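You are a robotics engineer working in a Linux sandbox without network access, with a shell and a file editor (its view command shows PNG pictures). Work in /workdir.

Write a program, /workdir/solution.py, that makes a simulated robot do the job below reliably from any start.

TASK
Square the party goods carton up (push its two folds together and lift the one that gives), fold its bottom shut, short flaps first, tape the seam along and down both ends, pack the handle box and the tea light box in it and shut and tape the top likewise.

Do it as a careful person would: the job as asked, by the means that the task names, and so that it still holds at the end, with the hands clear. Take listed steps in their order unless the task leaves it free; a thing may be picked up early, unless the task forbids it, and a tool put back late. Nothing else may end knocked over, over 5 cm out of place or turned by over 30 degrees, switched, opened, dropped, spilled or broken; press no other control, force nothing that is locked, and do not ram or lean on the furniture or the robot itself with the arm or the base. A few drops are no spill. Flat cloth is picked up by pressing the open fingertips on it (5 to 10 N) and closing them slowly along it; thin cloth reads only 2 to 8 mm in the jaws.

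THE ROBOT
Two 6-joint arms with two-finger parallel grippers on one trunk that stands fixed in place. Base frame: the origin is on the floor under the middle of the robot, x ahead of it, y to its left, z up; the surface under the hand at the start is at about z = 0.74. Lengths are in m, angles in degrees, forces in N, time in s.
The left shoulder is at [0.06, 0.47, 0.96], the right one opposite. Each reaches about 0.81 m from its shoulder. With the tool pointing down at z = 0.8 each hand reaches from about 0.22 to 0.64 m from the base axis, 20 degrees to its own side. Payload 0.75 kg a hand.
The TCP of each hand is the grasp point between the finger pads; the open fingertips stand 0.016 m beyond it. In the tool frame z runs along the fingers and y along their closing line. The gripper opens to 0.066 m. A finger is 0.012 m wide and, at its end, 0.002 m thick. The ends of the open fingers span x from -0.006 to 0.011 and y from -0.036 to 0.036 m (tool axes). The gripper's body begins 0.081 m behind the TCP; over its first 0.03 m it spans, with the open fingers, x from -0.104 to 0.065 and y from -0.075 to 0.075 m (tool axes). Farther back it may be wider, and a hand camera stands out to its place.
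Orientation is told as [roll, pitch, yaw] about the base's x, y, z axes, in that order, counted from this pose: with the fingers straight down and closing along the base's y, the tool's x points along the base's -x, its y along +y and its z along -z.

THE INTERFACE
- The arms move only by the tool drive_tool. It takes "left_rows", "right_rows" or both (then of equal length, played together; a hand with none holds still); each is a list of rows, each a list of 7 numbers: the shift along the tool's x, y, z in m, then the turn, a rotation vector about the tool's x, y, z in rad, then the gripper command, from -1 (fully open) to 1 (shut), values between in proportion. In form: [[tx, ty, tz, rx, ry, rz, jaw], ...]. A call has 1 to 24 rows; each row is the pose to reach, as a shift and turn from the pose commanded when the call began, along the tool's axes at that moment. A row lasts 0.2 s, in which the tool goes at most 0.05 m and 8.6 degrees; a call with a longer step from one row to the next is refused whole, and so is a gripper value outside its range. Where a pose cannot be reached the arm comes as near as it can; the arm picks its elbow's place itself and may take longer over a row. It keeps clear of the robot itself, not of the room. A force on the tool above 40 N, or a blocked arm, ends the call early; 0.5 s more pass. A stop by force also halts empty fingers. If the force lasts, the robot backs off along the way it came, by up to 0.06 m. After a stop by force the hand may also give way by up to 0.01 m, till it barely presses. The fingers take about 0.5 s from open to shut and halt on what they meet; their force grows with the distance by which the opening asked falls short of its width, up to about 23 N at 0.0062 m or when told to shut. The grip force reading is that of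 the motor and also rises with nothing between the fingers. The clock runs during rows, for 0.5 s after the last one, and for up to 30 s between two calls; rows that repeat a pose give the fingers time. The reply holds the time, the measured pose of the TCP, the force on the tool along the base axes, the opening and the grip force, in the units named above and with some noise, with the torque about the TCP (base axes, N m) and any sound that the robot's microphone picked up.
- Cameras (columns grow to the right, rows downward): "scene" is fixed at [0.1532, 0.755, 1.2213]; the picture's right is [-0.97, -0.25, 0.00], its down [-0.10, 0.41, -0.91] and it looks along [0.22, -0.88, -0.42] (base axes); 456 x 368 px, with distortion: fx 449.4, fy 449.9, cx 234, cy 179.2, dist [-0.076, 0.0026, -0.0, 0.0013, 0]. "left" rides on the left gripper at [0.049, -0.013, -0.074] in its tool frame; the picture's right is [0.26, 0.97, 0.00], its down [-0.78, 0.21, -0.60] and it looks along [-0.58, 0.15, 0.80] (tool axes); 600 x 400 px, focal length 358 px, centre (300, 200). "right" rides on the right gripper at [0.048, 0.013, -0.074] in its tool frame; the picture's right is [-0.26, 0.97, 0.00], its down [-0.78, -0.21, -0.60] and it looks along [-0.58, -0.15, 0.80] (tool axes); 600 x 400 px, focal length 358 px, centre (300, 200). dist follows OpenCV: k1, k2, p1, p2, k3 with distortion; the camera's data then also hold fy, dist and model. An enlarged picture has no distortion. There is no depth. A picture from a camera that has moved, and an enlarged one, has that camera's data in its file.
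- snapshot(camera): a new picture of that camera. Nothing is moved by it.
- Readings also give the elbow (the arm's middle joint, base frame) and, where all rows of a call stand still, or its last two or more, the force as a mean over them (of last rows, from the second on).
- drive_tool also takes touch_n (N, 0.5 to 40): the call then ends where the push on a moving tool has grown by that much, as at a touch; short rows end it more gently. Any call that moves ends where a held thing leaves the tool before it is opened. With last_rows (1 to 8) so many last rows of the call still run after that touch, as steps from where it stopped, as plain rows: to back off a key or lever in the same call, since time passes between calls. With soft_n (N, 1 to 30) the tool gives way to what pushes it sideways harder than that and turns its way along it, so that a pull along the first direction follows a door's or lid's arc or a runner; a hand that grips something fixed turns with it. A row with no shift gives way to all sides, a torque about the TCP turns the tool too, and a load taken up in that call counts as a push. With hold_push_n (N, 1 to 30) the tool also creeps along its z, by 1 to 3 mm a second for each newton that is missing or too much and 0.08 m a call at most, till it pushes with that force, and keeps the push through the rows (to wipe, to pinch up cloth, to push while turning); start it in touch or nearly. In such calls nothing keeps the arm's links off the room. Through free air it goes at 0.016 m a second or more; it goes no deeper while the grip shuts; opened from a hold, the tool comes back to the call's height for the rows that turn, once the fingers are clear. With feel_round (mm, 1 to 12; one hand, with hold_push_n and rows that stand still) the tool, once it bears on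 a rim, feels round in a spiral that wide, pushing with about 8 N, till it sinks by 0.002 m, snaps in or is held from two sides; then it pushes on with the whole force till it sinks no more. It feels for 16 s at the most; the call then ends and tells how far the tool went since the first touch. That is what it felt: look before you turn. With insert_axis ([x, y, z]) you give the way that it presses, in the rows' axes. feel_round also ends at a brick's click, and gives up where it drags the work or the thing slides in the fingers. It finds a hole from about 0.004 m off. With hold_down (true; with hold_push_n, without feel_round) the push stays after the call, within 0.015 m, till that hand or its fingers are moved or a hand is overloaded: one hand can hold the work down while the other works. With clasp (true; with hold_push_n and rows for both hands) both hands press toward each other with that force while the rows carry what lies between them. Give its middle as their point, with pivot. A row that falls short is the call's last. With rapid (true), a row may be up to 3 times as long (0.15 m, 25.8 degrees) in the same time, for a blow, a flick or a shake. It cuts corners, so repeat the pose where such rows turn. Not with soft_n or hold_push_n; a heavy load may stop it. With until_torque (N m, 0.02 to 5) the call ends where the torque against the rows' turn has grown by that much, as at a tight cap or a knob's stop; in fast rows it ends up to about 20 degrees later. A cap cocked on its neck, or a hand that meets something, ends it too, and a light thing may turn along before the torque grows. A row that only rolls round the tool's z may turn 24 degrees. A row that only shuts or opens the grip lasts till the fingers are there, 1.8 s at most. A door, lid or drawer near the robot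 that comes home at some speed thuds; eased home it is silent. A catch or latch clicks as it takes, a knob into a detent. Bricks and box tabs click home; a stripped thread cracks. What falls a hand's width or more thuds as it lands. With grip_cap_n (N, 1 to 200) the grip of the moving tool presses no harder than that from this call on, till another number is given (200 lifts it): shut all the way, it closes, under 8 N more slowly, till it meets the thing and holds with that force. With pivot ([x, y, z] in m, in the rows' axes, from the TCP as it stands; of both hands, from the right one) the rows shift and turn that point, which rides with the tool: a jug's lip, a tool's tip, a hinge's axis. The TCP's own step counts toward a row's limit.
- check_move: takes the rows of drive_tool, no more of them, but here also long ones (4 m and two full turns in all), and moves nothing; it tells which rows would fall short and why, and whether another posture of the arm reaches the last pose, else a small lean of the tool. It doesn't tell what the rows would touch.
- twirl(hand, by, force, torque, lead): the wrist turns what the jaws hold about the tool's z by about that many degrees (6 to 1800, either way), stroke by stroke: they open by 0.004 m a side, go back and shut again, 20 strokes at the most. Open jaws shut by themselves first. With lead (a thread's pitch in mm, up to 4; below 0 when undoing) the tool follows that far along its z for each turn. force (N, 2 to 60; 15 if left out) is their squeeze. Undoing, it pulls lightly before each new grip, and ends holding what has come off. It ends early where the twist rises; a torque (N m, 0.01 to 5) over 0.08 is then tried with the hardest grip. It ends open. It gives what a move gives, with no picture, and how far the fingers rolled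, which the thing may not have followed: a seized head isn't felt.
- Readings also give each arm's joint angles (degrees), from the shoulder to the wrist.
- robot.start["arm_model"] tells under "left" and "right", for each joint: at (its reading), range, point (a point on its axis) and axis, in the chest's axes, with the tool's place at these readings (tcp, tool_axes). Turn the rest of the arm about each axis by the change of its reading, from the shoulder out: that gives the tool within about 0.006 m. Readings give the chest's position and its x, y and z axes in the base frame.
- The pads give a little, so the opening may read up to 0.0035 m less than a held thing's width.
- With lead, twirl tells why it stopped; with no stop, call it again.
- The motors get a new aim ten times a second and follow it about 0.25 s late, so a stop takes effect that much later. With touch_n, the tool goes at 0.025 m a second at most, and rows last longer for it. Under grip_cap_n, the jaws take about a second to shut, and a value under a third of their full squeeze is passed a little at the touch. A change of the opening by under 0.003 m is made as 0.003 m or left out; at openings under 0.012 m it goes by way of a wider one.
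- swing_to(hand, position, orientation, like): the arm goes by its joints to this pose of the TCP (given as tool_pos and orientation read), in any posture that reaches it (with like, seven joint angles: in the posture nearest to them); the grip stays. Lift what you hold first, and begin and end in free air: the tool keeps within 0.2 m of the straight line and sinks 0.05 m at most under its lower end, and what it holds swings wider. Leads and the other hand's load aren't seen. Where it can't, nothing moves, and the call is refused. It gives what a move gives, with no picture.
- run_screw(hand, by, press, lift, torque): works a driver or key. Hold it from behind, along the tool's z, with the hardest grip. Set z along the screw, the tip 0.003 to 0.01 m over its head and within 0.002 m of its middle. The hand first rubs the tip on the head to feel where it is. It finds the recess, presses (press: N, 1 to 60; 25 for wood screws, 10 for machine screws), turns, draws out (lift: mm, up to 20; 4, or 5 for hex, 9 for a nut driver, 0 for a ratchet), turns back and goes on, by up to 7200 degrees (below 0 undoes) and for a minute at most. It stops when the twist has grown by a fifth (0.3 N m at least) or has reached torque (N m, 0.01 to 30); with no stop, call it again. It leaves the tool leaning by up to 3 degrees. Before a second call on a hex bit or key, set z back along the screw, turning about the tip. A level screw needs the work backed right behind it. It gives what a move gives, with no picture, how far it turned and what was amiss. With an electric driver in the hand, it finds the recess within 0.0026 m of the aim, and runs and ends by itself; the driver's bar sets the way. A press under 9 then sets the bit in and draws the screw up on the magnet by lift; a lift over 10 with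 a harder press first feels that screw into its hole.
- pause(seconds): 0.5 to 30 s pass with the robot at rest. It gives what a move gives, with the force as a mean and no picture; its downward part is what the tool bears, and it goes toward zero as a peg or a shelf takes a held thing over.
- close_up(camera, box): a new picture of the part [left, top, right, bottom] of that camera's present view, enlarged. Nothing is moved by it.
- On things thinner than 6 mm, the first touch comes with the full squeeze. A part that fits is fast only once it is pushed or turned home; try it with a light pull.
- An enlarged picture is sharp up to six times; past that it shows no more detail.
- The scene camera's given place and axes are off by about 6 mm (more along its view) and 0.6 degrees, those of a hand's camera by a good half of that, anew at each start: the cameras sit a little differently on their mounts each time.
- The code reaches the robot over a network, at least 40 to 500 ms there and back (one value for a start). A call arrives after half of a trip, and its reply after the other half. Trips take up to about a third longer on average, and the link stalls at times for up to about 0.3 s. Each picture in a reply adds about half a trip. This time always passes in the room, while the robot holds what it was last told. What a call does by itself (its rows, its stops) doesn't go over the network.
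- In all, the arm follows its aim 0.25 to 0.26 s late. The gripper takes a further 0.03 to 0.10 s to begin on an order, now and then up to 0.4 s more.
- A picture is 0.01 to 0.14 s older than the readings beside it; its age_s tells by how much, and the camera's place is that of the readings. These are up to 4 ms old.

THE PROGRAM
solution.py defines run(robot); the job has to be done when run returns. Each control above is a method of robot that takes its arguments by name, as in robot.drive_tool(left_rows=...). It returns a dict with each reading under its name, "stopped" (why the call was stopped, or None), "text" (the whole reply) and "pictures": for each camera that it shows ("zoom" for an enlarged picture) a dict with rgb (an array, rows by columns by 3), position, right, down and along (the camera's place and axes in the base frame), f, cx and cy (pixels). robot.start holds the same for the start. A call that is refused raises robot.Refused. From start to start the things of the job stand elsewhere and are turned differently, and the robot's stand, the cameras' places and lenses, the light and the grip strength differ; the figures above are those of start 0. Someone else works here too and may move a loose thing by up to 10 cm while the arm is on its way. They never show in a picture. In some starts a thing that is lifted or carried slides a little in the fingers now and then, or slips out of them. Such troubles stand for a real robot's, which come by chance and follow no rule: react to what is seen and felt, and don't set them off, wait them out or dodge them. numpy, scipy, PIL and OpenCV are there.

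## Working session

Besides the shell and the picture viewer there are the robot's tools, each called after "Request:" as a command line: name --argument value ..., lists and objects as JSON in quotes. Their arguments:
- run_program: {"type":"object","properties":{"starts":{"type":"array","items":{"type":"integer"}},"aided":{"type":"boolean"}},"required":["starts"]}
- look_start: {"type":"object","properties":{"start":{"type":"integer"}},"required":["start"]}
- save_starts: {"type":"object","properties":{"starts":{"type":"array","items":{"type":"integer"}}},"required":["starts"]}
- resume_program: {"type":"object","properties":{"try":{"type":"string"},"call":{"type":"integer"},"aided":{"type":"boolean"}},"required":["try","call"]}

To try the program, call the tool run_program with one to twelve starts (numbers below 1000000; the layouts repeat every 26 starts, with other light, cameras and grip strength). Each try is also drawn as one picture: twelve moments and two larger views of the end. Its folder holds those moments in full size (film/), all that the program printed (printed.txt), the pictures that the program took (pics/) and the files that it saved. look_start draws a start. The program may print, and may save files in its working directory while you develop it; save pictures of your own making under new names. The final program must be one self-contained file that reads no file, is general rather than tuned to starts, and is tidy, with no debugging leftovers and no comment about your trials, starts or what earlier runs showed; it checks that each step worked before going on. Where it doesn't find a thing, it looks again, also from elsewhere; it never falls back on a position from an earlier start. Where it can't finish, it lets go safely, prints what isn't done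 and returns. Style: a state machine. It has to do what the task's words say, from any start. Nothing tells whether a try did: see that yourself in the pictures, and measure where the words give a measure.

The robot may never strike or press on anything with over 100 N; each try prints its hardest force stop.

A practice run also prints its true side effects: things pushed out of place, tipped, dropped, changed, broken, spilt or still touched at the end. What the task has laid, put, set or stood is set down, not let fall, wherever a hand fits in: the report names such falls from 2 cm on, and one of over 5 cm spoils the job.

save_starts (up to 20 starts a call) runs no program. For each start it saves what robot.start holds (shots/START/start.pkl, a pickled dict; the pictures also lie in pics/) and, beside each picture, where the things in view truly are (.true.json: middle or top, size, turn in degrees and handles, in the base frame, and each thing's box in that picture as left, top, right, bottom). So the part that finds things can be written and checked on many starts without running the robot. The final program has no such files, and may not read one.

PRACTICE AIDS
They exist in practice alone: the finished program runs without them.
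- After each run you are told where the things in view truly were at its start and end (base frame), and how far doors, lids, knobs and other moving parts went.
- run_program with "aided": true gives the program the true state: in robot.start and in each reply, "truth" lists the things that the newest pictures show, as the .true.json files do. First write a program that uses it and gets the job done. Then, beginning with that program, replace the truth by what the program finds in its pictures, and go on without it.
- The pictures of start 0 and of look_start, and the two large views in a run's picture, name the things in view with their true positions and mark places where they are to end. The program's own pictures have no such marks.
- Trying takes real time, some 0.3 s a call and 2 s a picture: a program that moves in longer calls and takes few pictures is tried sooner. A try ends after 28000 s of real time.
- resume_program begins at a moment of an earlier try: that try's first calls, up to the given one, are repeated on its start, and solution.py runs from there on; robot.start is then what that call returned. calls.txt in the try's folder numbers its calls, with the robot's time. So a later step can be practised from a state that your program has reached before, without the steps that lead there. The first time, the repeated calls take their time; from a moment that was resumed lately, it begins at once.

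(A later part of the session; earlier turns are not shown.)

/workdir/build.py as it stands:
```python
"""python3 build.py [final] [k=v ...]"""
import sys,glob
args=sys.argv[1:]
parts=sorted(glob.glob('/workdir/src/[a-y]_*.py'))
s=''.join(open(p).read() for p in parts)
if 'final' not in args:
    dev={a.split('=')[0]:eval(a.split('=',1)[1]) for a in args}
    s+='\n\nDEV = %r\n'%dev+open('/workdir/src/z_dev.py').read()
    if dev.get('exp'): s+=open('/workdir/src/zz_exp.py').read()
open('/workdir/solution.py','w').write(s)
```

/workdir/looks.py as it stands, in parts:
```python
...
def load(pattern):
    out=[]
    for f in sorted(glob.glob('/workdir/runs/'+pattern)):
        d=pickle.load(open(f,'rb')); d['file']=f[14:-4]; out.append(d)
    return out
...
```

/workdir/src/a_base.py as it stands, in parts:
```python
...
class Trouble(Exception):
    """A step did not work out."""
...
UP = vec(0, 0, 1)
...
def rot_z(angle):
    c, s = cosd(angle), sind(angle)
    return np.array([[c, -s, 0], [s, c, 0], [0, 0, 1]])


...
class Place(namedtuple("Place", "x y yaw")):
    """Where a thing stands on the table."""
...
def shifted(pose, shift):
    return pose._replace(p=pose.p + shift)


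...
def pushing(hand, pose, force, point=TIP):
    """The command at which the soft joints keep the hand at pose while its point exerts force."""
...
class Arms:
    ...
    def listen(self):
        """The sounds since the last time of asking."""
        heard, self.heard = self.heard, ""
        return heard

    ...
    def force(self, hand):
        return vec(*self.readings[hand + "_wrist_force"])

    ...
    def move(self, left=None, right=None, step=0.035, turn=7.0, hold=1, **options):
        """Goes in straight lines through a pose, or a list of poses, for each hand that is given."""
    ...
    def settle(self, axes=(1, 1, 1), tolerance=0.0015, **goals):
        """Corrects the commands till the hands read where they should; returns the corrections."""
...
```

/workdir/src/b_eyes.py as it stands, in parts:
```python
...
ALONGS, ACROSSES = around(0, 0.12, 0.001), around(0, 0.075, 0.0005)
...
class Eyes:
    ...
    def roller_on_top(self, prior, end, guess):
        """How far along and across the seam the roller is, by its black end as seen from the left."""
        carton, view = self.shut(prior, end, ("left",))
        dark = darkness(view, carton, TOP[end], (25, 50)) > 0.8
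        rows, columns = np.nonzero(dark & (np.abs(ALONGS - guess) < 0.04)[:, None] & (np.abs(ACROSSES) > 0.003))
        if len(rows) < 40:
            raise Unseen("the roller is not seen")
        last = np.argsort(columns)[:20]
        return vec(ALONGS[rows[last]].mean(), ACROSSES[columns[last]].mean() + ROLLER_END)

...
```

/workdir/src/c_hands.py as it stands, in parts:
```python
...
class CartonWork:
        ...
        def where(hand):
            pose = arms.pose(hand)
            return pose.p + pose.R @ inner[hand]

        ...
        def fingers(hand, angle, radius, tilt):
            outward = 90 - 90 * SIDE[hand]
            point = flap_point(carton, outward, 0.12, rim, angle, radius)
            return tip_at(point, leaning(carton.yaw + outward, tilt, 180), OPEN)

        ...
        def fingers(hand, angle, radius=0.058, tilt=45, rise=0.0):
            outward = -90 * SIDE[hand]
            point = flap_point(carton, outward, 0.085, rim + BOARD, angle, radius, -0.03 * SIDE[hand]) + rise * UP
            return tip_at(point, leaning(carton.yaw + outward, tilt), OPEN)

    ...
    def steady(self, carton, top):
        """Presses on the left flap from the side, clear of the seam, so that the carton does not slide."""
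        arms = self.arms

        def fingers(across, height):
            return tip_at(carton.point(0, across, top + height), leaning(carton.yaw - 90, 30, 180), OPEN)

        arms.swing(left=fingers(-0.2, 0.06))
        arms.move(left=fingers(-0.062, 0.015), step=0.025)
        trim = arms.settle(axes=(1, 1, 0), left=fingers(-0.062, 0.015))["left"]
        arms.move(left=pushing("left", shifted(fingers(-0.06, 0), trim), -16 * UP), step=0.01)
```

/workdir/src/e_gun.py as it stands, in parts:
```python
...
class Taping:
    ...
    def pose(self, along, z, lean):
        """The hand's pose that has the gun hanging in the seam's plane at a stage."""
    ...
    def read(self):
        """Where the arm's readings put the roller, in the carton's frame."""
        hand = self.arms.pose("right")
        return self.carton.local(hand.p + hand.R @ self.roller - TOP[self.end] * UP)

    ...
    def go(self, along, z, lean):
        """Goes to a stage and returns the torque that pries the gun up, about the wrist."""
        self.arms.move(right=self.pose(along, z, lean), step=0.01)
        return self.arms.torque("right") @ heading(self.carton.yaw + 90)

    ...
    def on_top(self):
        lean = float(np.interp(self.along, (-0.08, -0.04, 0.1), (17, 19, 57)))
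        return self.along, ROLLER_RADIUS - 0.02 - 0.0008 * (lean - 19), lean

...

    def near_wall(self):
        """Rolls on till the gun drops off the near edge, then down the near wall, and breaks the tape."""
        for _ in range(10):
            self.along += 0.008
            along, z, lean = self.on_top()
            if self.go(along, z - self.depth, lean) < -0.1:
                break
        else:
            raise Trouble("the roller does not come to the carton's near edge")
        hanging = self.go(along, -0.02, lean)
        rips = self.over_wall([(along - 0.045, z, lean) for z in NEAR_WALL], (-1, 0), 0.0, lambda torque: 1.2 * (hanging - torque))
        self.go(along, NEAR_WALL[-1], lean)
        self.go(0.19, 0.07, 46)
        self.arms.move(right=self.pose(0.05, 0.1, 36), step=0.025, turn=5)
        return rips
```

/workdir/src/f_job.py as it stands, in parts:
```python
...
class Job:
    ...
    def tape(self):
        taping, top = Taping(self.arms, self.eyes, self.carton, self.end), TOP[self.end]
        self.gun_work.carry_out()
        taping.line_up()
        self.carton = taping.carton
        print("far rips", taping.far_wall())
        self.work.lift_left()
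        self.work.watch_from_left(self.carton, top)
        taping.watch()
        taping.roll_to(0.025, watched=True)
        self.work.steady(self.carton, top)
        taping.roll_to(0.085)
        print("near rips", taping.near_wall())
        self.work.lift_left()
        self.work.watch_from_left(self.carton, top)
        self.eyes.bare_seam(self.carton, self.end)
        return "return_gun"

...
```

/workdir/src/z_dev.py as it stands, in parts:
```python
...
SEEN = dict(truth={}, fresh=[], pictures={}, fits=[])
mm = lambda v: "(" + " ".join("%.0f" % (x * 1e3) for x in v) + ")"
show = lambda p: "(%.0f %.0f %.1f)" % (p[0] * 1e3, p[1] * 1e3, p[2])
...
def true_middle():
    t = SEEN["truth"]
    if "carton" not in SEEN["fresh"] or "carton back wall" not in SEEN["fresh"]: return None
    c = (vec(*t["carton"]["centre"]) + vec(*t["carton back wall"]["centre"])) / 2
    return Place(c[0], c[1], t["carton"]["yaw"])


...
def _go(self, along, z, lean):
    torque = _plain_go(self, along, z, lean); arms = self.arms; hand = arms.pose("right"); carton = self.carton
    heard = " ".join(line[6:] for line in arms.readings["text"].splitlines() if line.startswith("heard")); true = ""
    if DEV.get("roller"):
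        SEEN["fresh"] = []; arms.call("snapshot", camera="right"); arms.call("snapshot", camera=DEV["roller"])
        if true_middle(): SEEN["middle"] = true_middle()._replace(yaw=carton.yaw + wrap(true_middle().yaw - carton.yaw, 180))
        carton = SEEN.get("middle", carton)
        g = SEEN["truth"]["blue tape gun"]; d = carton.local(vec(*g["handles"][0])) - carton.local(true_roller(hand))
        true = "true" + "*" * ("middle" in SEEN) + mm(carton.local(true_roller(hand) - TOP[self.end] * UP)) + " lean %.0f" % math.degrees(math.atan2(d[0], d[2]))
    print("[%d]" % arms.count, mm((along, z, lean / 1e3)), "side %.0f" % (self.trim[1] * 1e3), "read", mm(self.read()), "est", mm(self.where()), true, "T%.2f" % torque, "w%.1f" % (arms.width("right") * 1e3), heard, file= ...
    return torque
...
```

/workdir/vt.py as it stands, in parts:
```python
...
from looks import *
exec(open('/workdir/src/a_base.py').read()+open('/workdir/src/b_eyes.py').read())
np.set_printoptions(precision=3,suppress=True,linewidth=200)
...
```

View /workdir/view/a.png

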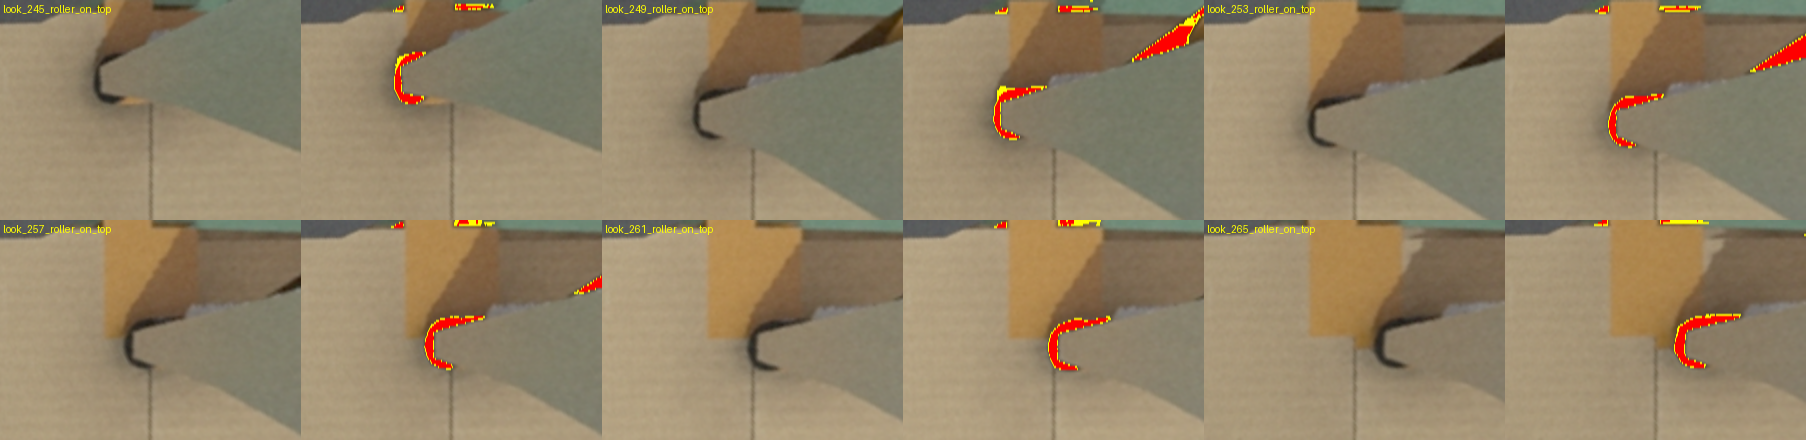

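```bash
cd /workdir && python3 - <<'EOF'
s=open('src/b_eyes.py').read()
s=s.replace('''        rows, columns = np.nonzero(dark & (np.abs(ALONGS - guess) < 0.04)[:, None] & (np.abs(ACROSSES) > 0.003))
''','''        window = (np.abs(ALONGS - guess) < 0.04) & (np.abs(ALONGS) < 0.1)
        rows, columns = np.nonzero(dark & window[:, None] & (np.abs(ACROSSES) > 0.003) & (ACROSSES > -0.066))
''')
open('src/b_eyes.py','w').write(s)
EOF
python3 build.py "resume=('089_start14',197)" states=1 "roller='scene'" && python3 -c "import solution"
```

```text
(no output)
```

Request:
resume_program --try "089_start14" --call 197 --aided true

```text
start 14: the program ran to its end; ended at 553 s after 133 calls; force stops 0; side effects: tape gun is still touched; picture: runs/097_start14/film.png
truly, at the start (base frame, m): party goods carton middle [0.442, -0.072, 0.742], turned -72.0 degrees; handle box middle [0.407, 0.299, 0.759], turned 96.0 degrees; party goods carton inside top [0.39, -0.089, 0.828], turned -72.0 degrees; tea light box middle [0.561, 0.269, 0.758], turned 33.0 degrees; party goods carton left bottom flap middle [0.336, -0.07, 0.749], turned to 0.0 degrees (shut 90.0, open 0.0); party goods carton front bottom flap middle [0.343, -0.104, 0.742], turned to 0.0 degrees (shut 90.0, open 0.0); party goods carton left wall middle [0.431, -0.039, 0.749], turned to 2.0 degrees (shut 90.0, open 0.0); party goods carton back bottom flap middle [0.396, -0.266, 0.752], turned to 0.0 degrees (shut 90.0, open 0.0); party goods carton back wall middle [0.495, -0.234, 0.752], turned to 178.0 degrees (shut 90.0, open 0.0); party goods carton left top flap middle [0.526, -0.008, 0.749], turned to 0.0 degrees (shut 90.0, open 0.0); party goods carton front top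 flap middle [0.541, -0.04, 0.742], turned to 0.0 degrees (shut 90.0, open 0.0); party goods carton back top flap middle [0.594, -0.201, 0.752], turned to -0.0 degrees (shut 90.0, open 0.0)
truly, at the end (base frame, m): handle box middle [0.365, 0.317, 0.759], turned -176.0 degrees; party goods carton inside top [0.363, -0.136, 0.941], turned -12.0 degrees; tea light box middle [0.548, 0.315, 0.758], turned 3.0 degrees; blue tape gun middle [0.252, -0.124, 1.185], turned -6.0 degrees; party goods carton back bottom flap middle [0.379, -0.095, 0.947], turned to 90.3 degrees (shut 90.0, open 0.0); party goods carton back wall middle [0.387, -0.053, 0.886], turned to 92.2 degrees (shut 90.0, open 0.0); party goods carton right bottom flap middle [0.444, -0.152, 0.941], turned to 92.8 degrees (shut 90.0, open 0.0); party goods carton left bottom flap middle [0.289, -0.122, 0.941], turned to 93.2 degrees (shut 90.0, open 0.0); party goods carton front bottom flap middle [0.354, -0.179, 0.947], turned to 90.2 degrees (shut 90.0, open 0.0); party goods carton right wall middle [0.486, -0.162, 0.886], turned to 87.8 degrees (shut 90.0, open 0.0); party goods carton left wall middle [0.247, -0.112, 0.886], turned to 87.8 degrees (shut 90.0, open 0.0); party goods carton back top flap middle [0.387, -0.053, 0.783], turned to 0.8 degrees (shut 90.0, open 0.0); party goods carton right top flap middle [0.485, -0.162, 0.787], turned to 0.6 degrees (shut 90.0, open 0.0); party goods carton left top flap middle [0.247, -0.112, 0.787], turned to 0.1 degrees (shut 90.0, open 0.0)
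truly, parts that move: party goods carton left bottom flap turns from 90 (shut) to 0 (open) degrees: 0 at the start, 0 to 93.3 on the way, 93.2 at the end; party goods carton front bottom flap turns from 90 (shut) to 0 (open) degrees: 0 at the start, 0 to 90.4 on the way, 90.2 at the end; party goods carton left wall turns from 90 (shut) to 0 (open) degrees: 2 at the start, 2 to 87.8 on the way, 87.8 at the end; party goods carton back bottom flap turns from 90 (shut) to 0 (open) degrees: 0 at the start, 0 to 90.3 on the way, 90.3 at the end; party goods carton back wall turns from 90 (shut) to 0 (open) degrees: 178 at the start, 92.2 to 178 on the way, 92.2 at the end; party goods carton left top flap turns from 90 (shut) to 0 (open) degrees: 0 at the start, 0 to 0.2 on the way, 0.1 at the end; party goods carton front top flap turns from 90 (shut) to 0 (open) degrees: 0 at the start, 0 to 0 on the way, 0 at the end; party goods carton back top flap turns from 90 (shut) to 0 (open) degrees: -0 at the start, -1.6 to 1 on the way, 0.8 at the end
== [198] tape t=399
      seam 1 0.0 0.48
   [206] roller (366 -138 165.8) at (-158 46 988) hand (137 28 173) sup 0.89 0.87
      seam -3 1.8 0.48
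   [209] roller (366 -140 165.6) at (-159 -3 958) hand (137 33 172) sup 0.86 0.87
far rips 3
      seam -1 0.3 0.22
   [248] roller_on_top (-87 2) true (-89 -3) sup 0.68
      seam -6 0.6 0.19
   [252] roller_on_top (-67 -3) true (-71 -6) sup 0.61
      seam -2 -0.9 0.17
   [256] roller_on_top (-46 -6) true (-50 -9) sup 0.52
      seam -0 0.9 0.17
   [260] roller_on_top (-22 -5) true (-26 -7) sup 0.68
      seam -1 0.3 0.17
   [264] roller_on_top (3 -5) true (-1 -5) sup 0.77
      seam -0 -0.6 0.18
   [268] roller_on_top (28 -5) true (22 -6) sup 0.71
near rips 1
      seam 0 -0.3 0.29
   [330] bare_seam 0.0 sup 0.71
```

```bash
cd /workdir && cat runs/097_start14/tape.txt
```

```text
[212] (-166 -20 11) side -3 read (-161 0 -20) est (-161 0) true(-158 -6 -24) lean 9 T-0.35 w21.7 
[215] (-156 -50 3) side -3 read (-150 1 -47) est (-150 1) true(-147 -4 -51) lean 2 T-0.05 w21.7 
[218] (-102 -50 -5) side -17 read (-126 1 -46) est (-126 1) true(-132 -5 -52) lean 0 T0.99 w21.8  rip
[221] (-103 -34 -3) side -18 read (-124 0 -39) est (-124 0) true(-132 -6 -45) lean 1 T0.85 w21.8 
[224] (-102 -18 0) side -18 read (-123 -2 -27) est (-123 -2) true(-131 -6 -33) lean 3 T0.55 w21.8  rip
[227] (-98 -3 5) side -16 read (-122 -2 -8) est (-122 -2) true(-129 -6 -11) lean 8 T0.50 w21.8  rip
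[230] (-110 14 12) side -4 read (-113 1 11) est (-113 1) true(-123 -5 9) lean 14 T-0.24 w21.8 
[233] (-96 4 16) side -4 read (-109 4 9) est (-109 4) true(-118 -3 9) lean 19 T0.14 w21.8  rip
[236] (-80 -10 17) side -4 read (-103 2 8) est (-103 2) true(-114 -3 10) lean 23 T0.70 w21.8 
[239] (-63 -14 18) side -6 read (-77 -4 5) est (-77 -4) true(-93 -11 11) lean 25 T0.45 w22.3 
[242] (-63 -19 18) side -3 read (-78 -6 5) est (-78 -6) true(-94 -13 11) lean 26 T0.68 w22.3 
[245] (-46 -22 19) side 2 read (-67 3 3) est (-67 3) true(-86 -9 12) lean 29 T0.81 w22.3  rip
[251] (-26 -27 23) side -0 read (-47 -1 -2) est (-68 -1) true*(-71 -6 11) lean 33 T0.98 w22.6  rip
[255] (-6 -30 28) side 2 read (-24 -0 -7) est (-44 -2) true*(-50 -8 11) lean 39 T0.85 w22.6  rip
[259] (14 -35 34) side 7 read (0 4 -12) est (-22 -2) true*(-26 -7 13) lean 44 T0.70 w22.6  rip
[263] (34 -42 39) side 11 read (21 8 -15) est (-1 -2) true*(-2 -5 12) lean 50 T0.62 w22.6  rip
[267] (54 -49 45) side 15 read (39 13 -18) est (21 0) true*(22 -6 12) lean 55 T0.97 w22.6  rip
[275] (74 -53 50) side 19 read (57 17 -20) est (46 -1) true*(45 -7 13) lean 62 T1.27 w22.6  rip
[278] (94 -53 55) side 20 read (75 22 -20) est (64 4) true*(69 -1 11) lean 67 T1.32 w22.7  rip
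[281] (114 -49 57) side 16 read (98 17 -21) est (87 -1) true*(91 -8 13) lean 68 T1.11 w22.7  rip
[284] (122 -46 57) side 17 read (107 17 -21) est (96 -1) true*(101 -7 11) lean 67 T0.98 w22.7 
[287] (130 -46 57) side 17 read (116 17 -20) est (105 -0) true*(110 -6 11) lean 67 T0.98 w22.7  rip
[290] (138 -46 57) side 17 read (122 17 -20) est (111 -1) true*(116 -7 11) lean 67 T1.04 w22.7 
[293] (146 -46 57) side 17 read (143 21 -41) est (133 3) true*(147 -3 -30) lean 57 T-0.25 w21.7 
[296] (146 -20 57) side 17 read (144 21 -22) est (133 4) true*(146 -1 -10) lean 58 T-0.50 w21.7 
[299] (101 -20 57) side 13 read (120 12 -26) est (110 -6) true*(135 -20 -27) lean 51 T-1.07 w22.6  rip
[302] (99 -30 57) side 18 read (118 16 -36) est (107 -2) true*(135 -18 -38) lean 50 T-1.18 w22.7 
[305] (98 -40 57) side 20 read (116 16 -44) est (106 -2) true*(136 -17 -46) lean 50 T-1.17 w22.7 
[308] (97 -50 57) side 21 read (116 17 -52) est (105 -1) true*(136 -17 -55) lean 49 T-1.18 w22.8 
[311] (96 -60 57) side 22 read (115 16 -61) est (104 -1) true*(136 -18 -64) lean 49 T-1.21 w22.8 
[314] (95 -70 57) side 23 read (114 18 -72) est (103 -0) true*(135 -18 -74) lean 49 T-1.25 w22.8 
[317] (95 -80 57) side 23 read (114 18 -81) est (103 0) true*(134 -18 -83) lean 50 T-1.20 w22.8 
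[320] (94 -90 57) side 23 read (113 18 -90) est (102 0) true*(135 -21 -93) lean 50 T-1.10 w22.8 
[323] (146 -90 57) side 13 read (142 16 -88) est (131 -2) true*(164 -21 -93) lean 51 T-0.49 w22.8 
[326] (190 70 46) side 13 read (192 14 69) est (181 -3) true*(207 -11 66) lean 41 T-0.38 w22.7  snap
```

```bash
cd /workdir && sed -i 's/(-1, 0), 0.0, lambda torque/(-1, 0), -0.008, lambda torque/; s/^        hanging = self.go(along, -0.02, lean)/        hanging = self.go(along, -0.016, lean)\n        self.drift[1] -= 0.01/; s/^NEAR_WALL = .*/NEAR_WALL = (-0.008, -0.02, -0.03, -0.04, -0.05, -0.06, -0.07, -0.08, -0.09)/' src/e_gun.py && python3 build.py "resume=('089_start14',197)" states=1 "roller='scene'" && python3 -c "import solution"
```

```text
(no output)
```

Request:
resume_program --try "089_start14" --call 197 --aided true

```text
start 14: the program ran to its end; ended at 558 s after 137 calls; force stops 0; side effects: tape gun is still touched; picture: runs/098_start14/film.png
truly, at the start (base frame, m): party goods carton middle [0.442, -0.072, 0.742], turned -72.0 degrees; handle box middle [0.407, 0.299, 0.759], turned 96.0 degrees; party goods carton inside top [0.39, -0.089, 0.828], turned -72.0 degrees; tea light box middle [0.561, 0.269, 0.758], turned 33.0 degrees; party goods carton left bottom flap middle [0.336, -0.07, 0.749], turned to 0.0 degrees (shut 90.0, open 0.0); party goods carton front bottom flap middle [0.343, -0.104, 0.742], turned to 0.0 degrees (shut 90.0, open 0.0); party goods carton left wall middle [0.431, -0.039, 0.749], turned to 2.0 degrees (shut 90.0, open 0.0); party goods carton back bottom flap middle [0.396, -0.266, 0.752], turned to 0.0 degrees (shut 90.0, open 0.0); party goods carton back wall middle [0.495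, -0.234, 0.752], turned to 178.0 degrees (shut 90.0, open 0.0); party goods carton left top flap middle [0.526, -0.008, 0.749], turned to 0.0 degrees (shut 90.0, open 0.0); party goods carton front top flap middle [0.541, -0.04, 0.742], turned to 0.0 degrees (shut 90.0, open 0.0); party goods carton back top flap middle [0.594, -0.201, 0.752], turned to -0.0 degrees (shut 90.0, open 0.0)
truly, at the end (base frame, m): party goods carton middle [0.35, -0.222, 0.886], turned -10.0 degrees; handle box middle [0.365, 0.317, 0.759], turned -176.0 degrees; party goods carton inside top [0.366, -0.137, 0.941], turned -10.0 degrees; tea light box middle [0.548, 0.315, 0.758], turned 3.0 degrees; blue tape gun middle [0.247, -0.135, 1.186], turned -6.0 degrees; party goods carton back bottom flap middle [0.38, -0.095, 0.947], turned to 90.3 degrees (shut 90.0, open 0.0); party goods carton back wall middle [0.387, -0.052, 0.886], turned to 92.2 degrees (shut 90.0, open 0.0); party goods carton right bottom flap middle [0.446, -0.15, 0.941], turned to 92.8 degrees (shut 90.0, open 0.0); party goods carton left bottom flap middle [0.291, -0.124, 0.941], turned to 93.2 degrees (shut 90.0, open 0.0); party goods carton front bottom flap middle [0.358, -0.179, 0.947], turned to 90.2 degrees (shut 90.0, open 0.0); party goods carton right wall middle [0.489, -0.159, 0.886], turned to 87.8 degrees (shut 90.0, open 0.0); party goods carton left wall middle [0.249, -0.115, 0.886], turned to 87.8 degrees (shut 90.0, open 0.0); party goods carton back top flap middle [0.387, -0.054, 0.783], turned to 1.8 degrees (shut 90.0, open 0.0); party goods carton right top flap middle [0.488, -0.159, 0.787], turned to 0.6 degrees (shut 90.0, open 0.0); party goods carton left top flap middle [0.249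, -0.115, 0.787], turned to 0.1 degrees (shut 90.0, open 0.0)
truly, parts that move: party goods carton left bottom flap turns from 90 (shut) to 0 (open) degrees: 0 at the start, 0 to 93.3 on the way, 93.2 at the end; party goods carton front bottom flap turns from 90 (shut) to 0 (open) degrees: 0 at the start, 0 to 90.4 on the way, 90.2 at the end; party goods carton left wall turns from 90 (shut) to 0 (open) degrees: 2 at the start, 2 to 87.8 on the way, 87.8 at the end; party goods carton back bottom flap turns from 90 (shut) to 0 (open) degrees: 0 at the start, 0 to 90.3 on the way, 90.3 at the end; party goods carton back wall turns from 90 (shut) to 0 (open) degrees: 178 at the start, 92.2 to 178 on the way, 92.2 at the end; party goods carton left top flap turns from 90 (shut) to 0 (open) degrees: 0 at the start, 0 to 0.2 on the way, 0.1 at the end; party goods carton front top flap turns from 90 (shut) to 0 (open) degrees: 0 at the start, 0 to 0 on the way, 0 at the end; party goods carton back top flap turns from 90 (shut) to 0 (open) degrees: -0 at the start, -2.1 to 1.8 on the way, 1.8 at the end
== [198] tape t=399
      seam 0 0.0 0.47
   [206] roller (365 -139 165.8) at (-151 45 988) hand (134 34 171) sup 0.89 0.78
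      seam -2 1.2 0.47
   [209] roller (364 -140 165.7) at (-167 -4 957) hand (136 32 173) sup 0.87 0.91
far rips 4
      seam -2 0.0 0.22
   [245] roller_on_top (-80 -1) true (-84 -5) sup 0.63
      seam -5 1.2 0.19
   [249] roller_on_top (-65 -2) sup 0.57
      seam -2 0.0 0.18
   [253] roller_on_top (-43 -6) true (-46 -7) sup 0.60
      seam 0 0.6 0.16
   [257] roller_on_top (-20 -7) true (-23 -10) sup 0.67
      seam 0 0.6 0.17
   [261] roller_on_top (-18 -3) true (-23 -6) sup 0.67
      seam -0 0.0 0.18
   [265] roller_on_top (4 -2) true (1 -3) sup 0.73
      seam 0 -0.6 0.18
   [269] roller_on_top (31 -4) true (25 -4) sup 0.72
near rips 2
      seam 1 -1.2 0.29
   [334] bare_seam 0.0 sup 0.74
```

```bash
cd /workdir && tail -24 runs/098_start14/tape.txt
```

```text
[252] (-6 -29 28) side 0 read (-25 -1 -5) est (-43 -2) true*(-46 -7 11) lean 38 T0.97 w22.3  rip
[256] (14 -33 34) side 5 read (-3 2 -9) est (-21 -3) true*(-23 -10 12) lean 43 T0.85 w22.3  rip
[260] (14 -33 34) side 11 read (-2 6 -9) est (-18 -4) true*(-22 -6 13) lean 43 T0.85 w22.3 
[264] (34 -38 39) side 14 read (19 10 -13) est (3 1) true*(1 -4 13) lean 48 T0.64 w22.3  rip
[268] (54 -46 44) side 16 read (39 13 -16) est (23 0) true*(25 -4 11) lean 54 T0.93 w22.4  rip
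[276] (74 -50 50) side 19 read (58 17 -19) est (51 1) true*(48 -5 12) lean 60 T1.04 w22.6  rip
[279] (94 -53 55) side 18 read (75 20 -20) est (67 4) true*(70 -6 11) lean 67 T1.27 w22.6  rip
[282] (114 -49 57) side 15 read (96 17 -20) est (88 1) true*(92 -8 11) lean 68 T1.13 w22.7  rip
[285] (122 -47 57) side 14 read (105 16 -20) est (97 0) true*(100 -8 12) lean 68 T0.99 w22.7 
[288] (130 -47 57) side 14 read (113 16 -19) est (105 -1) true*(109 -8 11) lean 67 T1.08 w22.7  rip
[291] (138 -47 57) side 14 read (121 15 -20) est (114 -1) true*(117 -9 12) lean 67 T0.97 w22.7 
[294] (146 -47 57) side 14 read (142 18 -41) est (135 2) true*(150 -6 -34) lean 56 T-0.27 w21.8 
[297] (146 -16 57) side 14 read (144 17 -17) est (136 0) true*(149 -7 -8) lean 57 T-0.44 w21.8 
[300] (101 -8 57) side 32 read (117 31 -13) est (110 4) true*(136 -4 -14) lean 51 T-1.06 w22.4  rip
[303] (99 -20 57) side 28 read (116 26 -20) est (109 0) true*(135 -9 -20) lean 51 T-1.03 w22.6  rip
[306] (97 -30 57) side 28 read (115 25 -31) est (107 -2) true*(136 -12 -34) lean 50 T-1.06 w22.6 
[309] (95 -40 57) side 29 read (114 25 -40) est (106 -1) true*(136 -12 -43) lean 50 T-1.09 w22.6 
[312] (93 -50 57) side 30 read (113 26 -50) est (105 -1) true*(137 -14 -54) lean 49 T-1.19 w22.6 
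[315] (93 -60 57) side 31 read (112 26 -60) est (105 0) true*(136 -14 -63) lean 50 T-1.17 w22.7 
[318] (93 -70 57) side 31 read (112 27 -71) est (104 0) true*(137 -12 -75) lean 49 T-1.12 w22.7 
[321] (92 -80 57) side 30 read (111 25 -79) est (103 -1) true*(135 -14 -81) lean 50 T-1.11 w22.7 
[324] (91 -90 57) side 31 read (110 25 -89) est (103 -1) true*(136 -15 -94) lean 49 T-1.17 w22.7 
[327] (146 -90 57) side 24 read (142 26 -86) est (134 -0) true*(166 -15 -90) lean 52 T-0.49 w22.7 
[330] (190 70 46) side 24 read (191 26 68) est (183 -0) true*(207 -4 66) lean 42 T-0.43 w22.6  snap
```

```bash
cd /workdir && python3 - <<'EOF'
s=open('src/z_dev.py').read()
s=s.replace('''    if "carton" not in SEEN["fresh"] or "carton back wall" not in SEEN["fresh"]: return None
''','''    if "carton" not in SEEN["fresh"] or "carton back wall" not in SEEN["fresh"]:
        return Place(*t["carton inside top"]["centre"][:2], t["carton inside top"]["yaw"]) if "carton inside top" in SEEN["fresh"] else None
''')
s=s.replace('''" lean %.0f" % math.degrees(math.atan2(d[0], d[2]))''','''" lean %.0f" % math.degrees(math.atan2(d[0], d[2])) + " C" + show(carton) + " F" + mm(arms.force("right") @ rot_z(carton.yaw) / 1e3)''')
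open('src/z_dev.py','w').write(s)
import pickle,glob
d=pickle.load(open(sorted(glob.glob('runs/098_start14/look_*'))[-1],'rb'))
print(d['fresh']); print(d['truth'].get('carton inside top')); print(d['truth']['blue tape gun'])
EOF
python3 build.py "resume=('089_start14',197)" states=1 "roller='scene'" && python3 -c "import solution"; grep -n "steady\|near_wall\|over_wall" runs/098_start14/trace.txt | head -30
```

```text
['carton', 'handle box', 'carton inside', 'tea light box', 'blue tape gun', 'carton back bottom flap', 'carton back wall', 'carton right bottom flap', 'carton left bottom flap', 'carton front bottom flap', 'carton right wall', 'carton left wall', 'carton back top flap', 'carton right top flap', 'carton left top flap']
None
{'name': 'blue tape gun', 'centre': [0.247, -0.135, 1.186], 'size': [0.307, 0.125, 0.058], 'yaw': -6.0, 'tilt': 96, 'foot_top_z': [1.026, 1.347], 'handles': [[0.176, -0.124, 1.248]]}
10:[216] over_wall:1360 r (500 -164 1112) d(10 -17 -4) F(-5 -5 -10) w22   rip 
11:[219] over_wall:1360 r (498 -160 1122) d(12 -15 -10) F(11 2 0) w22   rip 
12:[222] over_wall:1360 r (487 -155 1132) d(16 -13 -16) F(16 6 2) w22   rip 
13:[225] over_wall:1360 r (468 -149 1148) d(17 -12 -15) F(16 5 2) w22   rip 
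27:[270] steady:1095 l (413 57 1012) d(-1 3 3) F(-8 7 -3) w66   
28:[271] steady:1096 l (381 -80 964) d(2 -1 -1) F(-11 13 -4) w66   
29:[272] steady:1097 l (381 -79 953) d(3 -0 -11) F(11 -12 2) w66   
30:[273] steady:1098 l (381 -81 951) d(4 -5 35) F(-7 10 17) w65   
34:[283] near_wall:1398 r (84 -76 1030) d(6 -3 3) F(5 -5 2) w23   
35:[286] near_wall:1398 r (77 -74 1031) d(5 -2 3) F(4 -5 3) w23   rip 
36:[289] near_wall:1398 r (69 -72 1031) d(5 -2 4) F(5 -5 2) w23   
37:[292] near_wall:1398 r (56 -72 1024) d(1 -4 -3) F(2 -5 -4) w22   
38:[295] near_wall:1402 r (54 -69 1046) d(-2 -1 -12) F(-1 2 -8) w22   
39:[298] over_wall:1360 r (79 -95 1057) d(-16 1 -9) F(-10 7 -4) w22   rip 
40:[301] over_wall:1360 r (83 -93 1052) d(-15 -1 -2) F(-6 0 -0) w23   rip 
41:[304] over_wall:1360 r (85 -93 1041) d(-15 0 -3) F(-7 0 0) w23   
42:[307] over_wall:1360 r (85 -94 1032) d(-16 1 -1) F(-8 0 -0) w23   
43:[310] over_wall:1360 r (87 -95 1023) d(-16 1 -1) F(-8 1 -1) w23   
44:[313] over_wall:1360 r (87 -96 1013) d(-15 1 -0) F(-7 1 -0) w23   
45:[316] over_wall:1360 r (87 -96 1003) d(-15 0 -1) F(-7 1 -0) w23   
46:[319] over_wall:1360 r (88 -95 994) d(-15 2 0) F(-7 2 -0) w23   
47:[322] over_wall:1360 r (89 -96 984) d(-16 2 0) F(-7 2 0) w23   
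48:[325] near_wall:1405 r (55 -79 980) d(2 -2 -4) F(4 -5 -4) w23   
49:[328] near_wall:1406 r (30 -71 1162) d(-4 1 -13) F(0 2 -8) w23   snap 
50:[331] near_wall:1407 r (191 -112 1216) d(-6 1 -12) F(-1 2 -7) w23   
```

Request:
resume_program --try "089_start14" --call 197 --aided true

```text
start 14: the program ran to its end; ended at 555 s after 133 calls; force stops 0; side effects: tape gun is still touched; picture: runs/099_start14/film.png
truly, at the start (base frame, m): party goods carton middle [0.442, -0.072, 0.742], turned -72.0 degrees; handle box middle [0.407, 0.299, 0.759], turned 96.0 degrees; party goods carton inside top [0.39, -0.089, 0.828], turned -72.0 degrees; tea light box middle [0.561, 0.269, 0.758], turned 33.0 degrees; party goods carton left bottom flap middle [0.336, -0.07, 0.749], turned to 0.0 degrees (shut 90.0, open 0.0); party goods carton front bottom flap middle [0.343, -0.104, 0.742], turned to 0.0 degrees (shut 90.0, open 0.0); party goods carton left wall middle [0.431, -0.039, 0.749], turned to 2.0 degrees (shut 90.0, open 0.0); party goods carton back bottom flap middle [0.396, -0.266, 0.752], turned to 0.0 degrees (shut 90.0, open 0.0); party goods carton back wall middle [0.495, -0.234, 0.752], turned to 178.0 degrees (shut 90.0, open 0.0); party goods carton left top flap middle [0.526, -0.008, 0.749], turned to 0.0 degrees (shut 90.0, open 0.0); party goods carton front top flap middle [0.541, -0.04, 0.742], turned to 0.0 degrees (shut 90.0, open 0.0); party goods carton back top flap middle [0.594, -0.201, 0.752], turned to -0.0 degrees (shut 90.0, open 0.0)
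truly, at the end (base frame, m): handle box middle [0.365, 0.317, 0.759], turned -176.0 degrees; party goods carton inside top [0.367, -0.141, 0.941], turned -9.0 degrees; tea light box middle [0.548, 0.315, 0.758], turned 3.0 degrees; blue tape gun middle [0.248, -0.133, 1.186], turned -6.0 degrees; party goods carton back bottom flap middle [0.38, -0.099, 0.947], turned to 90.3 degrees (shut 90.0, open 0.0); party goods carton back wall middle [0.387, -0.056, 0.886], turned to 92.2 degrees (shut 90.0, open 0.0); party goods carton right bottom flap middle [0.448, -0.153, 0.941], turned to 92.8 degrees (shut 90.0, open 0.0); party goods carton left bottom flap middle [0.292, -0.13, 0.941], turned to 93.2 degrees (shut 90.0, open 0.0); party goods carton front bottom flap middle [0.359, -0.184, 0.947], turned to 90.2 degrees (shut 90.0, open 0.0); party goods carton right wall middle [0.49, -0.161, 0.886], turned to 87.8 degrees (shut 90.0, open 0.0); party goods carton left wall middle [0.249, -0.121, 0.886], turned to 87.8 degrees (shut 90.0, open 0.0); party goods carton back top flap middle [0.387, -0.058, 0.783], turned to 1.8 degrees (shut 90.0, open 0.0); party goods carton right top flap middle [0.489, -0.161, 0.787], turned to 0.6 degrees (shut 90.0, open 0.0); party goods carton left top flap middle [0.25, -0.121, 0.787], turned to 0.1 degrees (shut 90.0, open 0.0)
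truly, parts that move: party goods carton left bottom flap turns from 90 (shut) to 0 (open) degrees: 0 at the start, 0 to 93.3 on the way, 93.2 at the end; party goods carton front bottom flap turns from 90 (shut) to 0 (open) degrees: 0 at the start, 0 to 90.4 on the way, 90.2 at the end; party goods carton left wall turns from 90 (shut) to 0 (open) degrees: 2 at the start, 2 to 87.8 on the way, 87.8 at the end; party goods carton back bottom flap turns from 90 (shut) to 0 (open) degrees: 0 at the start, 0 to 90.3 on the way, 90.3 at the end; party goods carton back wall turns from 90 (shut) to 0 (open) degrees: 178 at the start, 92.2 to 178 on the way, 92.2 at the end; party goods carton left top flap turns from 90 (shut) to 0 (open) degrees: 0 at the start, 0 to 0.2 on the way, 0.1 at the end; party goods carton front top flap turns from 90 (shut) to 0 (open) degrees: 0 at the start, 0 to 0 on the way, 0 at the end; party goods carton back top flap turns from 90 (shut) to 0 (open) degrees: -0 at the start, -3.2 to 1.8 on the way, 1.8 at the end
== [198] tape t=399
      seam 0 0.3 0.47
   [206] roller (364 -138 165.8) at (-161 48 987) hand (139 28 173) sup 0.89 0.87
      seam -2 1.2 0.47
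   [209] roller (364 -140 165.7) at (-157 -5 959) hand (136 34 172) sup 0.87 0.89
far rips 3
      seam -2 0.0 0.21
   [245] roller_on_top (-81 -2) true (-85 -4) sup 0.69
      seam -3 0.6 0.20
   [249] roller_on_top (-64 -2) true (-68 -4) sup 0.59
      seam -2 0.0 0.17
   [253] roller_on_top (-43 -6) true (-47 -7) sup 0.56
      seam 0 0.9 0.17
   [257] roller_on_top (-21 -6) true (-22 -8) sup 0.68
      seam -0 0.0 0.18
   [261] roller_on_top (7 -5) true (2 -6) sup 0.72
      seam 0 -0.6 0.18
   [265] roller_on_top (30 -6) true (25 -6) sup 0.71
near rips 1
      seam 1 -0.9 0.29
   [330] bare_seam 0.0 sup 0.73
```

```bash
cd /workdir && cat runs/099_start14/tape.txt
```

```text
[212] (-166 -20 11) side -2 read (-161 1 -19) est (-161 1) true(-158 -6 -23) lean 9 C(364 -140 165.7) F(-6 -4 -0) T-0.41 w21.7 
[215] (-156 -50 3) side -2 read (-152 1 -47) est (-152 1) true(-150 -5 -51) lean 2 C(364 -140 165.7) F(8 7 -9) T0.02 w21.7 
[218] (-102 -50 -5) side -17 read (-125 1 -46) est (-125 1) true(-135 -3 -52) lean 1 C(364 -140 165.7) F(4 6 -9) T1.05 w21.8  rip
[221] (-103 -34 -3) side -18 read (-125 0 -37) est (-125 0) true(-132 -6 -43) lean 1 C(364 -140 165.7) F(-5 0 -4) T0.59 w21.8 
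[224] (-100 -18 0) side -18 read (-124 -2 -25) est (-124 -2) true(-132 -8 -29) lean 3 C(364 -140 165.7) F(-15 -7 0) T0.59 w21.8  rip
[227] (-96 -3 5) side -16 read (-122 -2 -8) est (-122 -2) true(-132 -6 -11) lean 9 C(364 -140 165.7) F(-14 -9 2) T0.53 w21.8  rip
[230] (-110 14 12) side -4 read (-113 2 11) est (-113 2) true(-120 -5 9) lean 13 C(364 -140 165.7) F(-8 -8 3) T-0.14 w21.8  rip
[233] (-96 4 16) side -4 read (-108 2 10) est (-108 2) true(-117 -4 11) lean 19 C(364 -140 165.7) F(-6 -6 4) T0.08 w21.8 
[236] (-80 -10 17) side -4 read (-104 2 7) est (-104 2) true(-113 -4 10) lean 23 C(364 -140 165.7) F(-6 -5 7) T0.71 w21.8 
[239] (-63 -13 18) side -6 read (-78 -4 5) est (-78 -4) true(-96 -14 12) lean 26 C(364 -140 165.7) F(-4 -5 8) T0.52 w22.2 
[242] (-46 -19 19) side -3 read (-64 -3 4) est (-64 -3) true(-81 -14 12) lean 27 C(364 -140 165.7) F(-3 -2 5) T0.72 w22.2  rip
[248] (-26 -24 23) side -1 read (-46 -0 -0) est (-64 0) true*(-68 -4 12) lean 32 C(364 -132 166.0) F(-2 -5 9) T0.84 w22.2  rip
[252] (-6 -29 28) side 1 read (-24 -1 -5) est (-43 -2) true*(-47 -7 12) lean 38 C(364 -132 166.0) F(-2 -5 6) T0.91 w22.3  rip
[256] (14 -33 34) side 6 read (-3 3 -10) est (-21 -3) true*(-22 -8 11) lean 43 C(364 -132 166.0) F(-1 -5 6) T0.79 w22.3  rip
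[260] (34 -39 39) side 11 read (21 8 -13) est (3 -1) true*(2 -6 12) lean 48 C(364 -132 166.0) F(-2 -1 6) T0.69 w22.3  rip
[264] (54 -46 45) side 15 read (39 11 -16) est (25 -2) true*(25 -6 13) lean 55 C(364 -132 166.0) F(-2 -1 5) T0.88 w22.3  rip
[272] (74 -51 50) side 19 read (58 17 -20) est (49 0) true*(47 -7 12) lean 61 C(362 -138 166.0) F(-1 -1 5) T0.97 w22.6  rip
[275] (94 -54 55) side 19 read (75 21 -22) est (66 4) true*(69 -5 10) lean 67 C(362 -138 166.0) F(-5 4 5) T1.37 w22.8  rip
[278] (114 -50 57) side 16 read (98 18 -22) est (89 1) true*(92 -6 11) lean 68 C(362 -138 166.0) F(-6 4 3) T1.00 w22.8  rip
[281] (122 -48 57) side 15 read (106 17 -22) est (97 0) true*(100 -8 12) lean 68 C(362 -138 166.0) F(-6 4 2) T0.94 w22.8 
[284] (130 -48 57) side 15 read (115 17 -22) est (106 -0) true*(109 -9 12) lean 68 C(362 -138 166.0) F(-5 4 3) T0.99 w22.8  rip
[287] (138 -48 57) side 15 read (123 17 -22) est (114 -0) true*(117 -7 12) lean 68 C(362 -138 166.0) F(-6 3 2) T1.01 w22.8 
[290] (146 -48 57) side 15 read (143 20 -43) est (133 3) true*(147 -7 -29) lean 57 C(363 -138 166.0) F(-2 4 -2) T-0.24 w21.7 
[293] (146 -16 57) side 15 read (144 19 -18) est (134 2) true*(148 -5 -6) lean 58 C(363 -138 166.0) F(1 -1 -8) T-0.49 w21.7 
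[296] (101 -8 57) side 31 read (117 30 -13) est (108 3) true*(135 -8 -11) lean 52 C(368 -142 170.0) F(11 -6 -5) T-0.97 w22.2  rip
[299] (97 -20 57) side 28 read (114 27 -23) est (104 0) true*(134 -12 -23) lean 51 C(368 -142 170.0) F(9 -1 -3) T-1.04 w22.6 
[302] (95 -30 57) side 28 read (113 26 -31) est (103 -1) true*(135 -17 -31) lean 50 C(368 -142 170.0) F(7 1 -0) T-1.09 w22.6 
[305] (92 -40 57) side 30 read (111 26 -42) est (102 -1) true*(136 -16 -44) lean 50 C(369 -142 170.0) F(7 1 -0) T-1.11 w22.7 
[308] (91 -50 57) side 30 read (111 26 -52) est (101 -1) true*(135 -16 -53) lean 50 C(369 -142 170.0) F(7 2 -0) T-1.11 w22.7 
[311] (89 -60 57) side 31 read (110 26 -61) est (100 -1) true*(137 -16 -64) lean 49 C(370 -142 170.0) F(9 -0 -1) T-1.21 w22.7 
[314] (89 -70 57) side 32 read (109 26 -71) est (100 -1) true*(134 -20 -73) lean 50 C(370 -142 171.0) F(9 -1 -1) T-1.18 w22.7 
[317] (88 -80 57) side 32 read (108 27 -82) est (99 0) true*(136 -20 -84) lean 49 C(370 -142 171.0) F(8 -1 0) T-1.27 w22.7 
[320] (88 -90 57) side 32 read (108 27 -90) est (98 0) true*(134 -21 -93) lean 50 C(370 -142 171.0) F(8 0 -1) T-1.12 w22.8 
[323] (146 -90 57) side 23 read (141 26 -88) est (131 -1) true*(167 -23 -91) lean 52 C(370 -142 171.0) F(-5 4 -4) T-0.49 w22.7 
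[326] (190 70 46) side 23 read (192 24 70) est (182 -3) true*(211 -17 69) lean 42 C(370 -142 171.0) F(-0 0 -7) T-0.39 w22.7  snap
```

```bash
cd /workdir && python3 - <<'EOF'
s=open('src/c_hands.py').read()
s=s.replace('''        arms.move(left=fingers(-0.062, 0.015), step=0.025)
        trim = arms.settle(axes=(1, 1, 0), left=fingers(-0.062, 0.015))["left"]
        arms.move(left=pushing("left", shifted(fingers(-0.06, 0), trim), -16 * UP), step=0.01)''','''        arms.move(left=fingers(-0.056, 0.015), step=0.025)
        trim = arms.settle(axes=(1, 1, 0), left=fingers(-0.056, 0.015))["left"]
        arms.move(left=pushing("left", shifted(fingers(-0.066, 0), trim), -18 * UP), step=0.01)''')
open('src/c_hands.py','w').write(s)
s=open('src/e_gun.py').read()
a=s.index('    def near_wall(')
s=s[:a]+'''    def off_near_edge(self):
        """Rolls on till the gun drops off the near edge."""
        for _ in range(10):
            self.along += 0.008
            along, z, lean = self.on_top()
            if self.go(along, z - self.depth, lean) < -0.1:
                return
        raise Trouble("the roller does not come to the carton's near edge")

    def near_wall(self, aside):
        """Feels for the near wall right under its edge and rolls down it, lightly, so that the carton stays."""
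        for z in (-0.012, -0.022, -0.032):
            self.go(self.along, z, NEAR_LEAN)
            self.trim[1] -= self.where()[1] - aside
            for along in self.along - np.arange(0.01, 0.065, 0.007):
                torque = self.go(along, z, NEAR_LEAN)
                if self.read()[0] - along > 0.008 or torque > 0:
                    break
            if self.read()[0] - along > 0.008 and torque < 0:
                break
        else:
            raise Trouble("the roller does not meet the near wall")
        rips = "rip" in self.arms.listen()
        for z in np.arange(z - 0.011, -0.095, -0.011):
            self.go(self.read()[0] - 0.01, z, NEAR_LEAN)
            rips += "rip" in self.arms.listen()
        self.go(self.along, z, NEAR_LEAN)
        return rips

    def cut(self):
        self.go(0.19, 0.07, 46)
        self.arms.move(right=self.pose(0.05, 0.1, 36), step=0.025, turn=5)
'''
s=s.replace("NEAR_WALL = (-0.008, -0.02, -0.03, -0.04, -0.05, -0.06, -0.07, -0.08, -0.09)","NEAR_LEAN = 57").replace("(17, 19, 57)","(17, 19, NEAR_LEAN)")
open('src/e_gun.py','w').write(s)
s=open('src/f_job.py').read()
s=s.replace('''        print("near rips", taping.near_wall())
''','''        taping.off_near_edge()
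        self.arms.listen()
        print("near rips", taping.near_wall(0.012))
        taping.cut()
''')
open('src/f_job.py','w').write(s)
EOF
python3 build.py "resume=('089_start14',197)" states=1 "roller='scene'" && python3 -c "import solution"
```

```text
(no output)
```

Request:
resume_program --try "089_start14" --call 197 --aided true

```text
start 14: the program ran to its end; ended at 554 s after 135 calls; force stops 0; side effects: tape gun is still touched; picture: runs/100_start14/film.png
truly, at the start (base frame, m): party goods carton middle [0.442, -0.072, 0.742], turned -72.0 degrees; handle box middle [0.407, 0.299, 0.759], turned 96.0 degrees; party goods carton inside top [0.39, -0.089, 0.828], turned -72.0 degrees; tea light box middle [0.561, 0.269, 0.758], turned 33.0 degrees; party goods carton left bottom flap middle [0.336, -0.07, 0.749], turned to 0.0 degrees (shut 90.0, open 0.0); party goods carton front bottom flap middle [0.343, -0.104, 0.742], turned to 0.0 degrees (shut 90.0, open 0.0); party goods carton left wall middle [0.431, -0.039, 0.749], turned to 2.0 degrees (shut 90.0, open 0.0); party goods carton back bottom flap middle [0.396, -0.266, 0.752], turned to 0.0 degrees (shut 90.0, open 0.0); party goods carton back wall middle [0.495, -0.234, 0.752], turned to 178.0 degrees (shut 90.0, open 0.0); party goods carton left top flap middle [0.526, -0.008, 0.749], turned to 0.0 degrees (shut 90.0, open 0.0); party goods carton front top flap middle [0.541, -0.04, 0.742], turned to 0.0 degrees (shut 90.0, open 0.0); party goods carton back top flap middle [0.594, -0.201, 0.752], turned to -0.0 degrees (shut 90.0, open 0.0)
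truly, at the end (base frame, m): party goods carton middle [0.34, -0.214, 0.886], turned -14.0 degrees; handle box middle [0.365, 0.317, 0.759], turned -176.0 degrees; party goods carton inside top [0.361, -0.13, 0.941], turned -14.0 degrees; tea light box middle [0.548, 0.315, 0.758], turned 3.0 degrees; blue tape gun middle [0.251, -0.137, 1.19], turned -7.0 degrees; party goods carton back bottom flap middle [0.378, -0.089, 0.947], turned to 90.3 degrees (shut 90.0, open 0.0); party goods carton back wall middle [0.388, -0.047, 0.886], turned to 92.3 degrees (shut 90.0, open 0.0); party goods carton right bottom flap middle [0.441, -0.148, 0.941], turned to 92.8 degrees (shut 90.0, open 0.0); party goods carton left bottom flap middle [0.288, -0.113, 0.941], turned to 93.2 degrees (shut 90.0, open 0.0); party goods carton front bottom flap middle [0.351, -0.172, 0.947], turned to 90.2 degrees (shut 90.0, open 0.0); party goods carton right wall middle [0.483, -0.16, 0.886], turned to 87.7 degrees (shut 90.0, open 0.0); party goods carton left wall middle [0.246, -0.101, 0.886], turned to 87.7 degrees (shut 90.0, open 0.0); party goods carton back top flap middle [0.388, -0.048, 0.783], turned to 1.8 degrees (shut 90.0, open 0.0); party goods carton left top flap middle [0.246, -0.101, 0.787], turned to 0.1 degrees (shut 90.0, open 0.0)
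truly, parts that move: party goods carton left bottom flap turns from 90 (shut) to 0 (open) degrees: 0 at the start, 0 to 93.3 on the way, 93.2 at the end; party goods carton front bottom flap turns from 90 (shut) to 0 (open) degrees: 0 at the start, 0 to 90.4 on the way, 90.2 at the end; party goods carton left wall turns from 90 (shut) to 0 (open) degrees: 2 at the start, 2 to 87.7 on the way, 87.7 at the end; party goods carton back bottom flap turns from 90 (shut) to 0 (open) degrees: 0 at the start, 0 to 90.3 on the way, 90.3 at the end; party goods carton back wall turns from 90 (shut) to 0 (open) degrees: 178 at the start, 92.3 to 178 on the way, 92.3 at the end; party goods carton left top flap turns from 90 (shut) to 0 (open) degrees: 0 at the start, 0 to 0.2 on the way, 0.1 at the end; party goods carton front top flap turns from 90 (shut) to 0 (open) degrees: 0 at the start, 0 to 0 on the way, 0 at the end; party goods carton back top flap turns from 90 (shut) to 0 (open) degrees: -0 at the start, -0.1 to 1.8 on the way, 1.8 at the end
== [198] tape t=399
      seam 0 0.6 0.47
   [206] roller (365 -138 165.8) at (-160 48 988) hand (139 28 173) sup 0.89 0.86
      seam -2 1.2 0.47
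   [209] roller (365 -140 165.6) at (-157 -4 958) hand (137 33 172) sup 0.86 0.89
far rips 3
      seam -2 0.0 0.21
   [245] roller_on_top (-77 -2) true (-82 -5) sup 0.66
      seam -5 1.2 0.19
   [249] roller_on_top (-62 -2) sup 0.63
      seam -4 -0.9 0.17
   [253] roller_on_top (-39 -7) true (-46 -10) sup 0.69
      seam 0 0.6 0.17
   [257] roller_on_top (-19 -6) true (-21 -6) sup 0.69
      seam -0 0.3 0.17
   [261] roller_on_top (7 -5) true (3 -6) sup 0.76
      seam -0 -0.6 0.18
   [265] roller_on_top (30 -7) true (26 -8) sup 0.70
near rips 0
      seam 1 -0.6 0.29
   [332] bare_seam 0.0 sup 0.73
```

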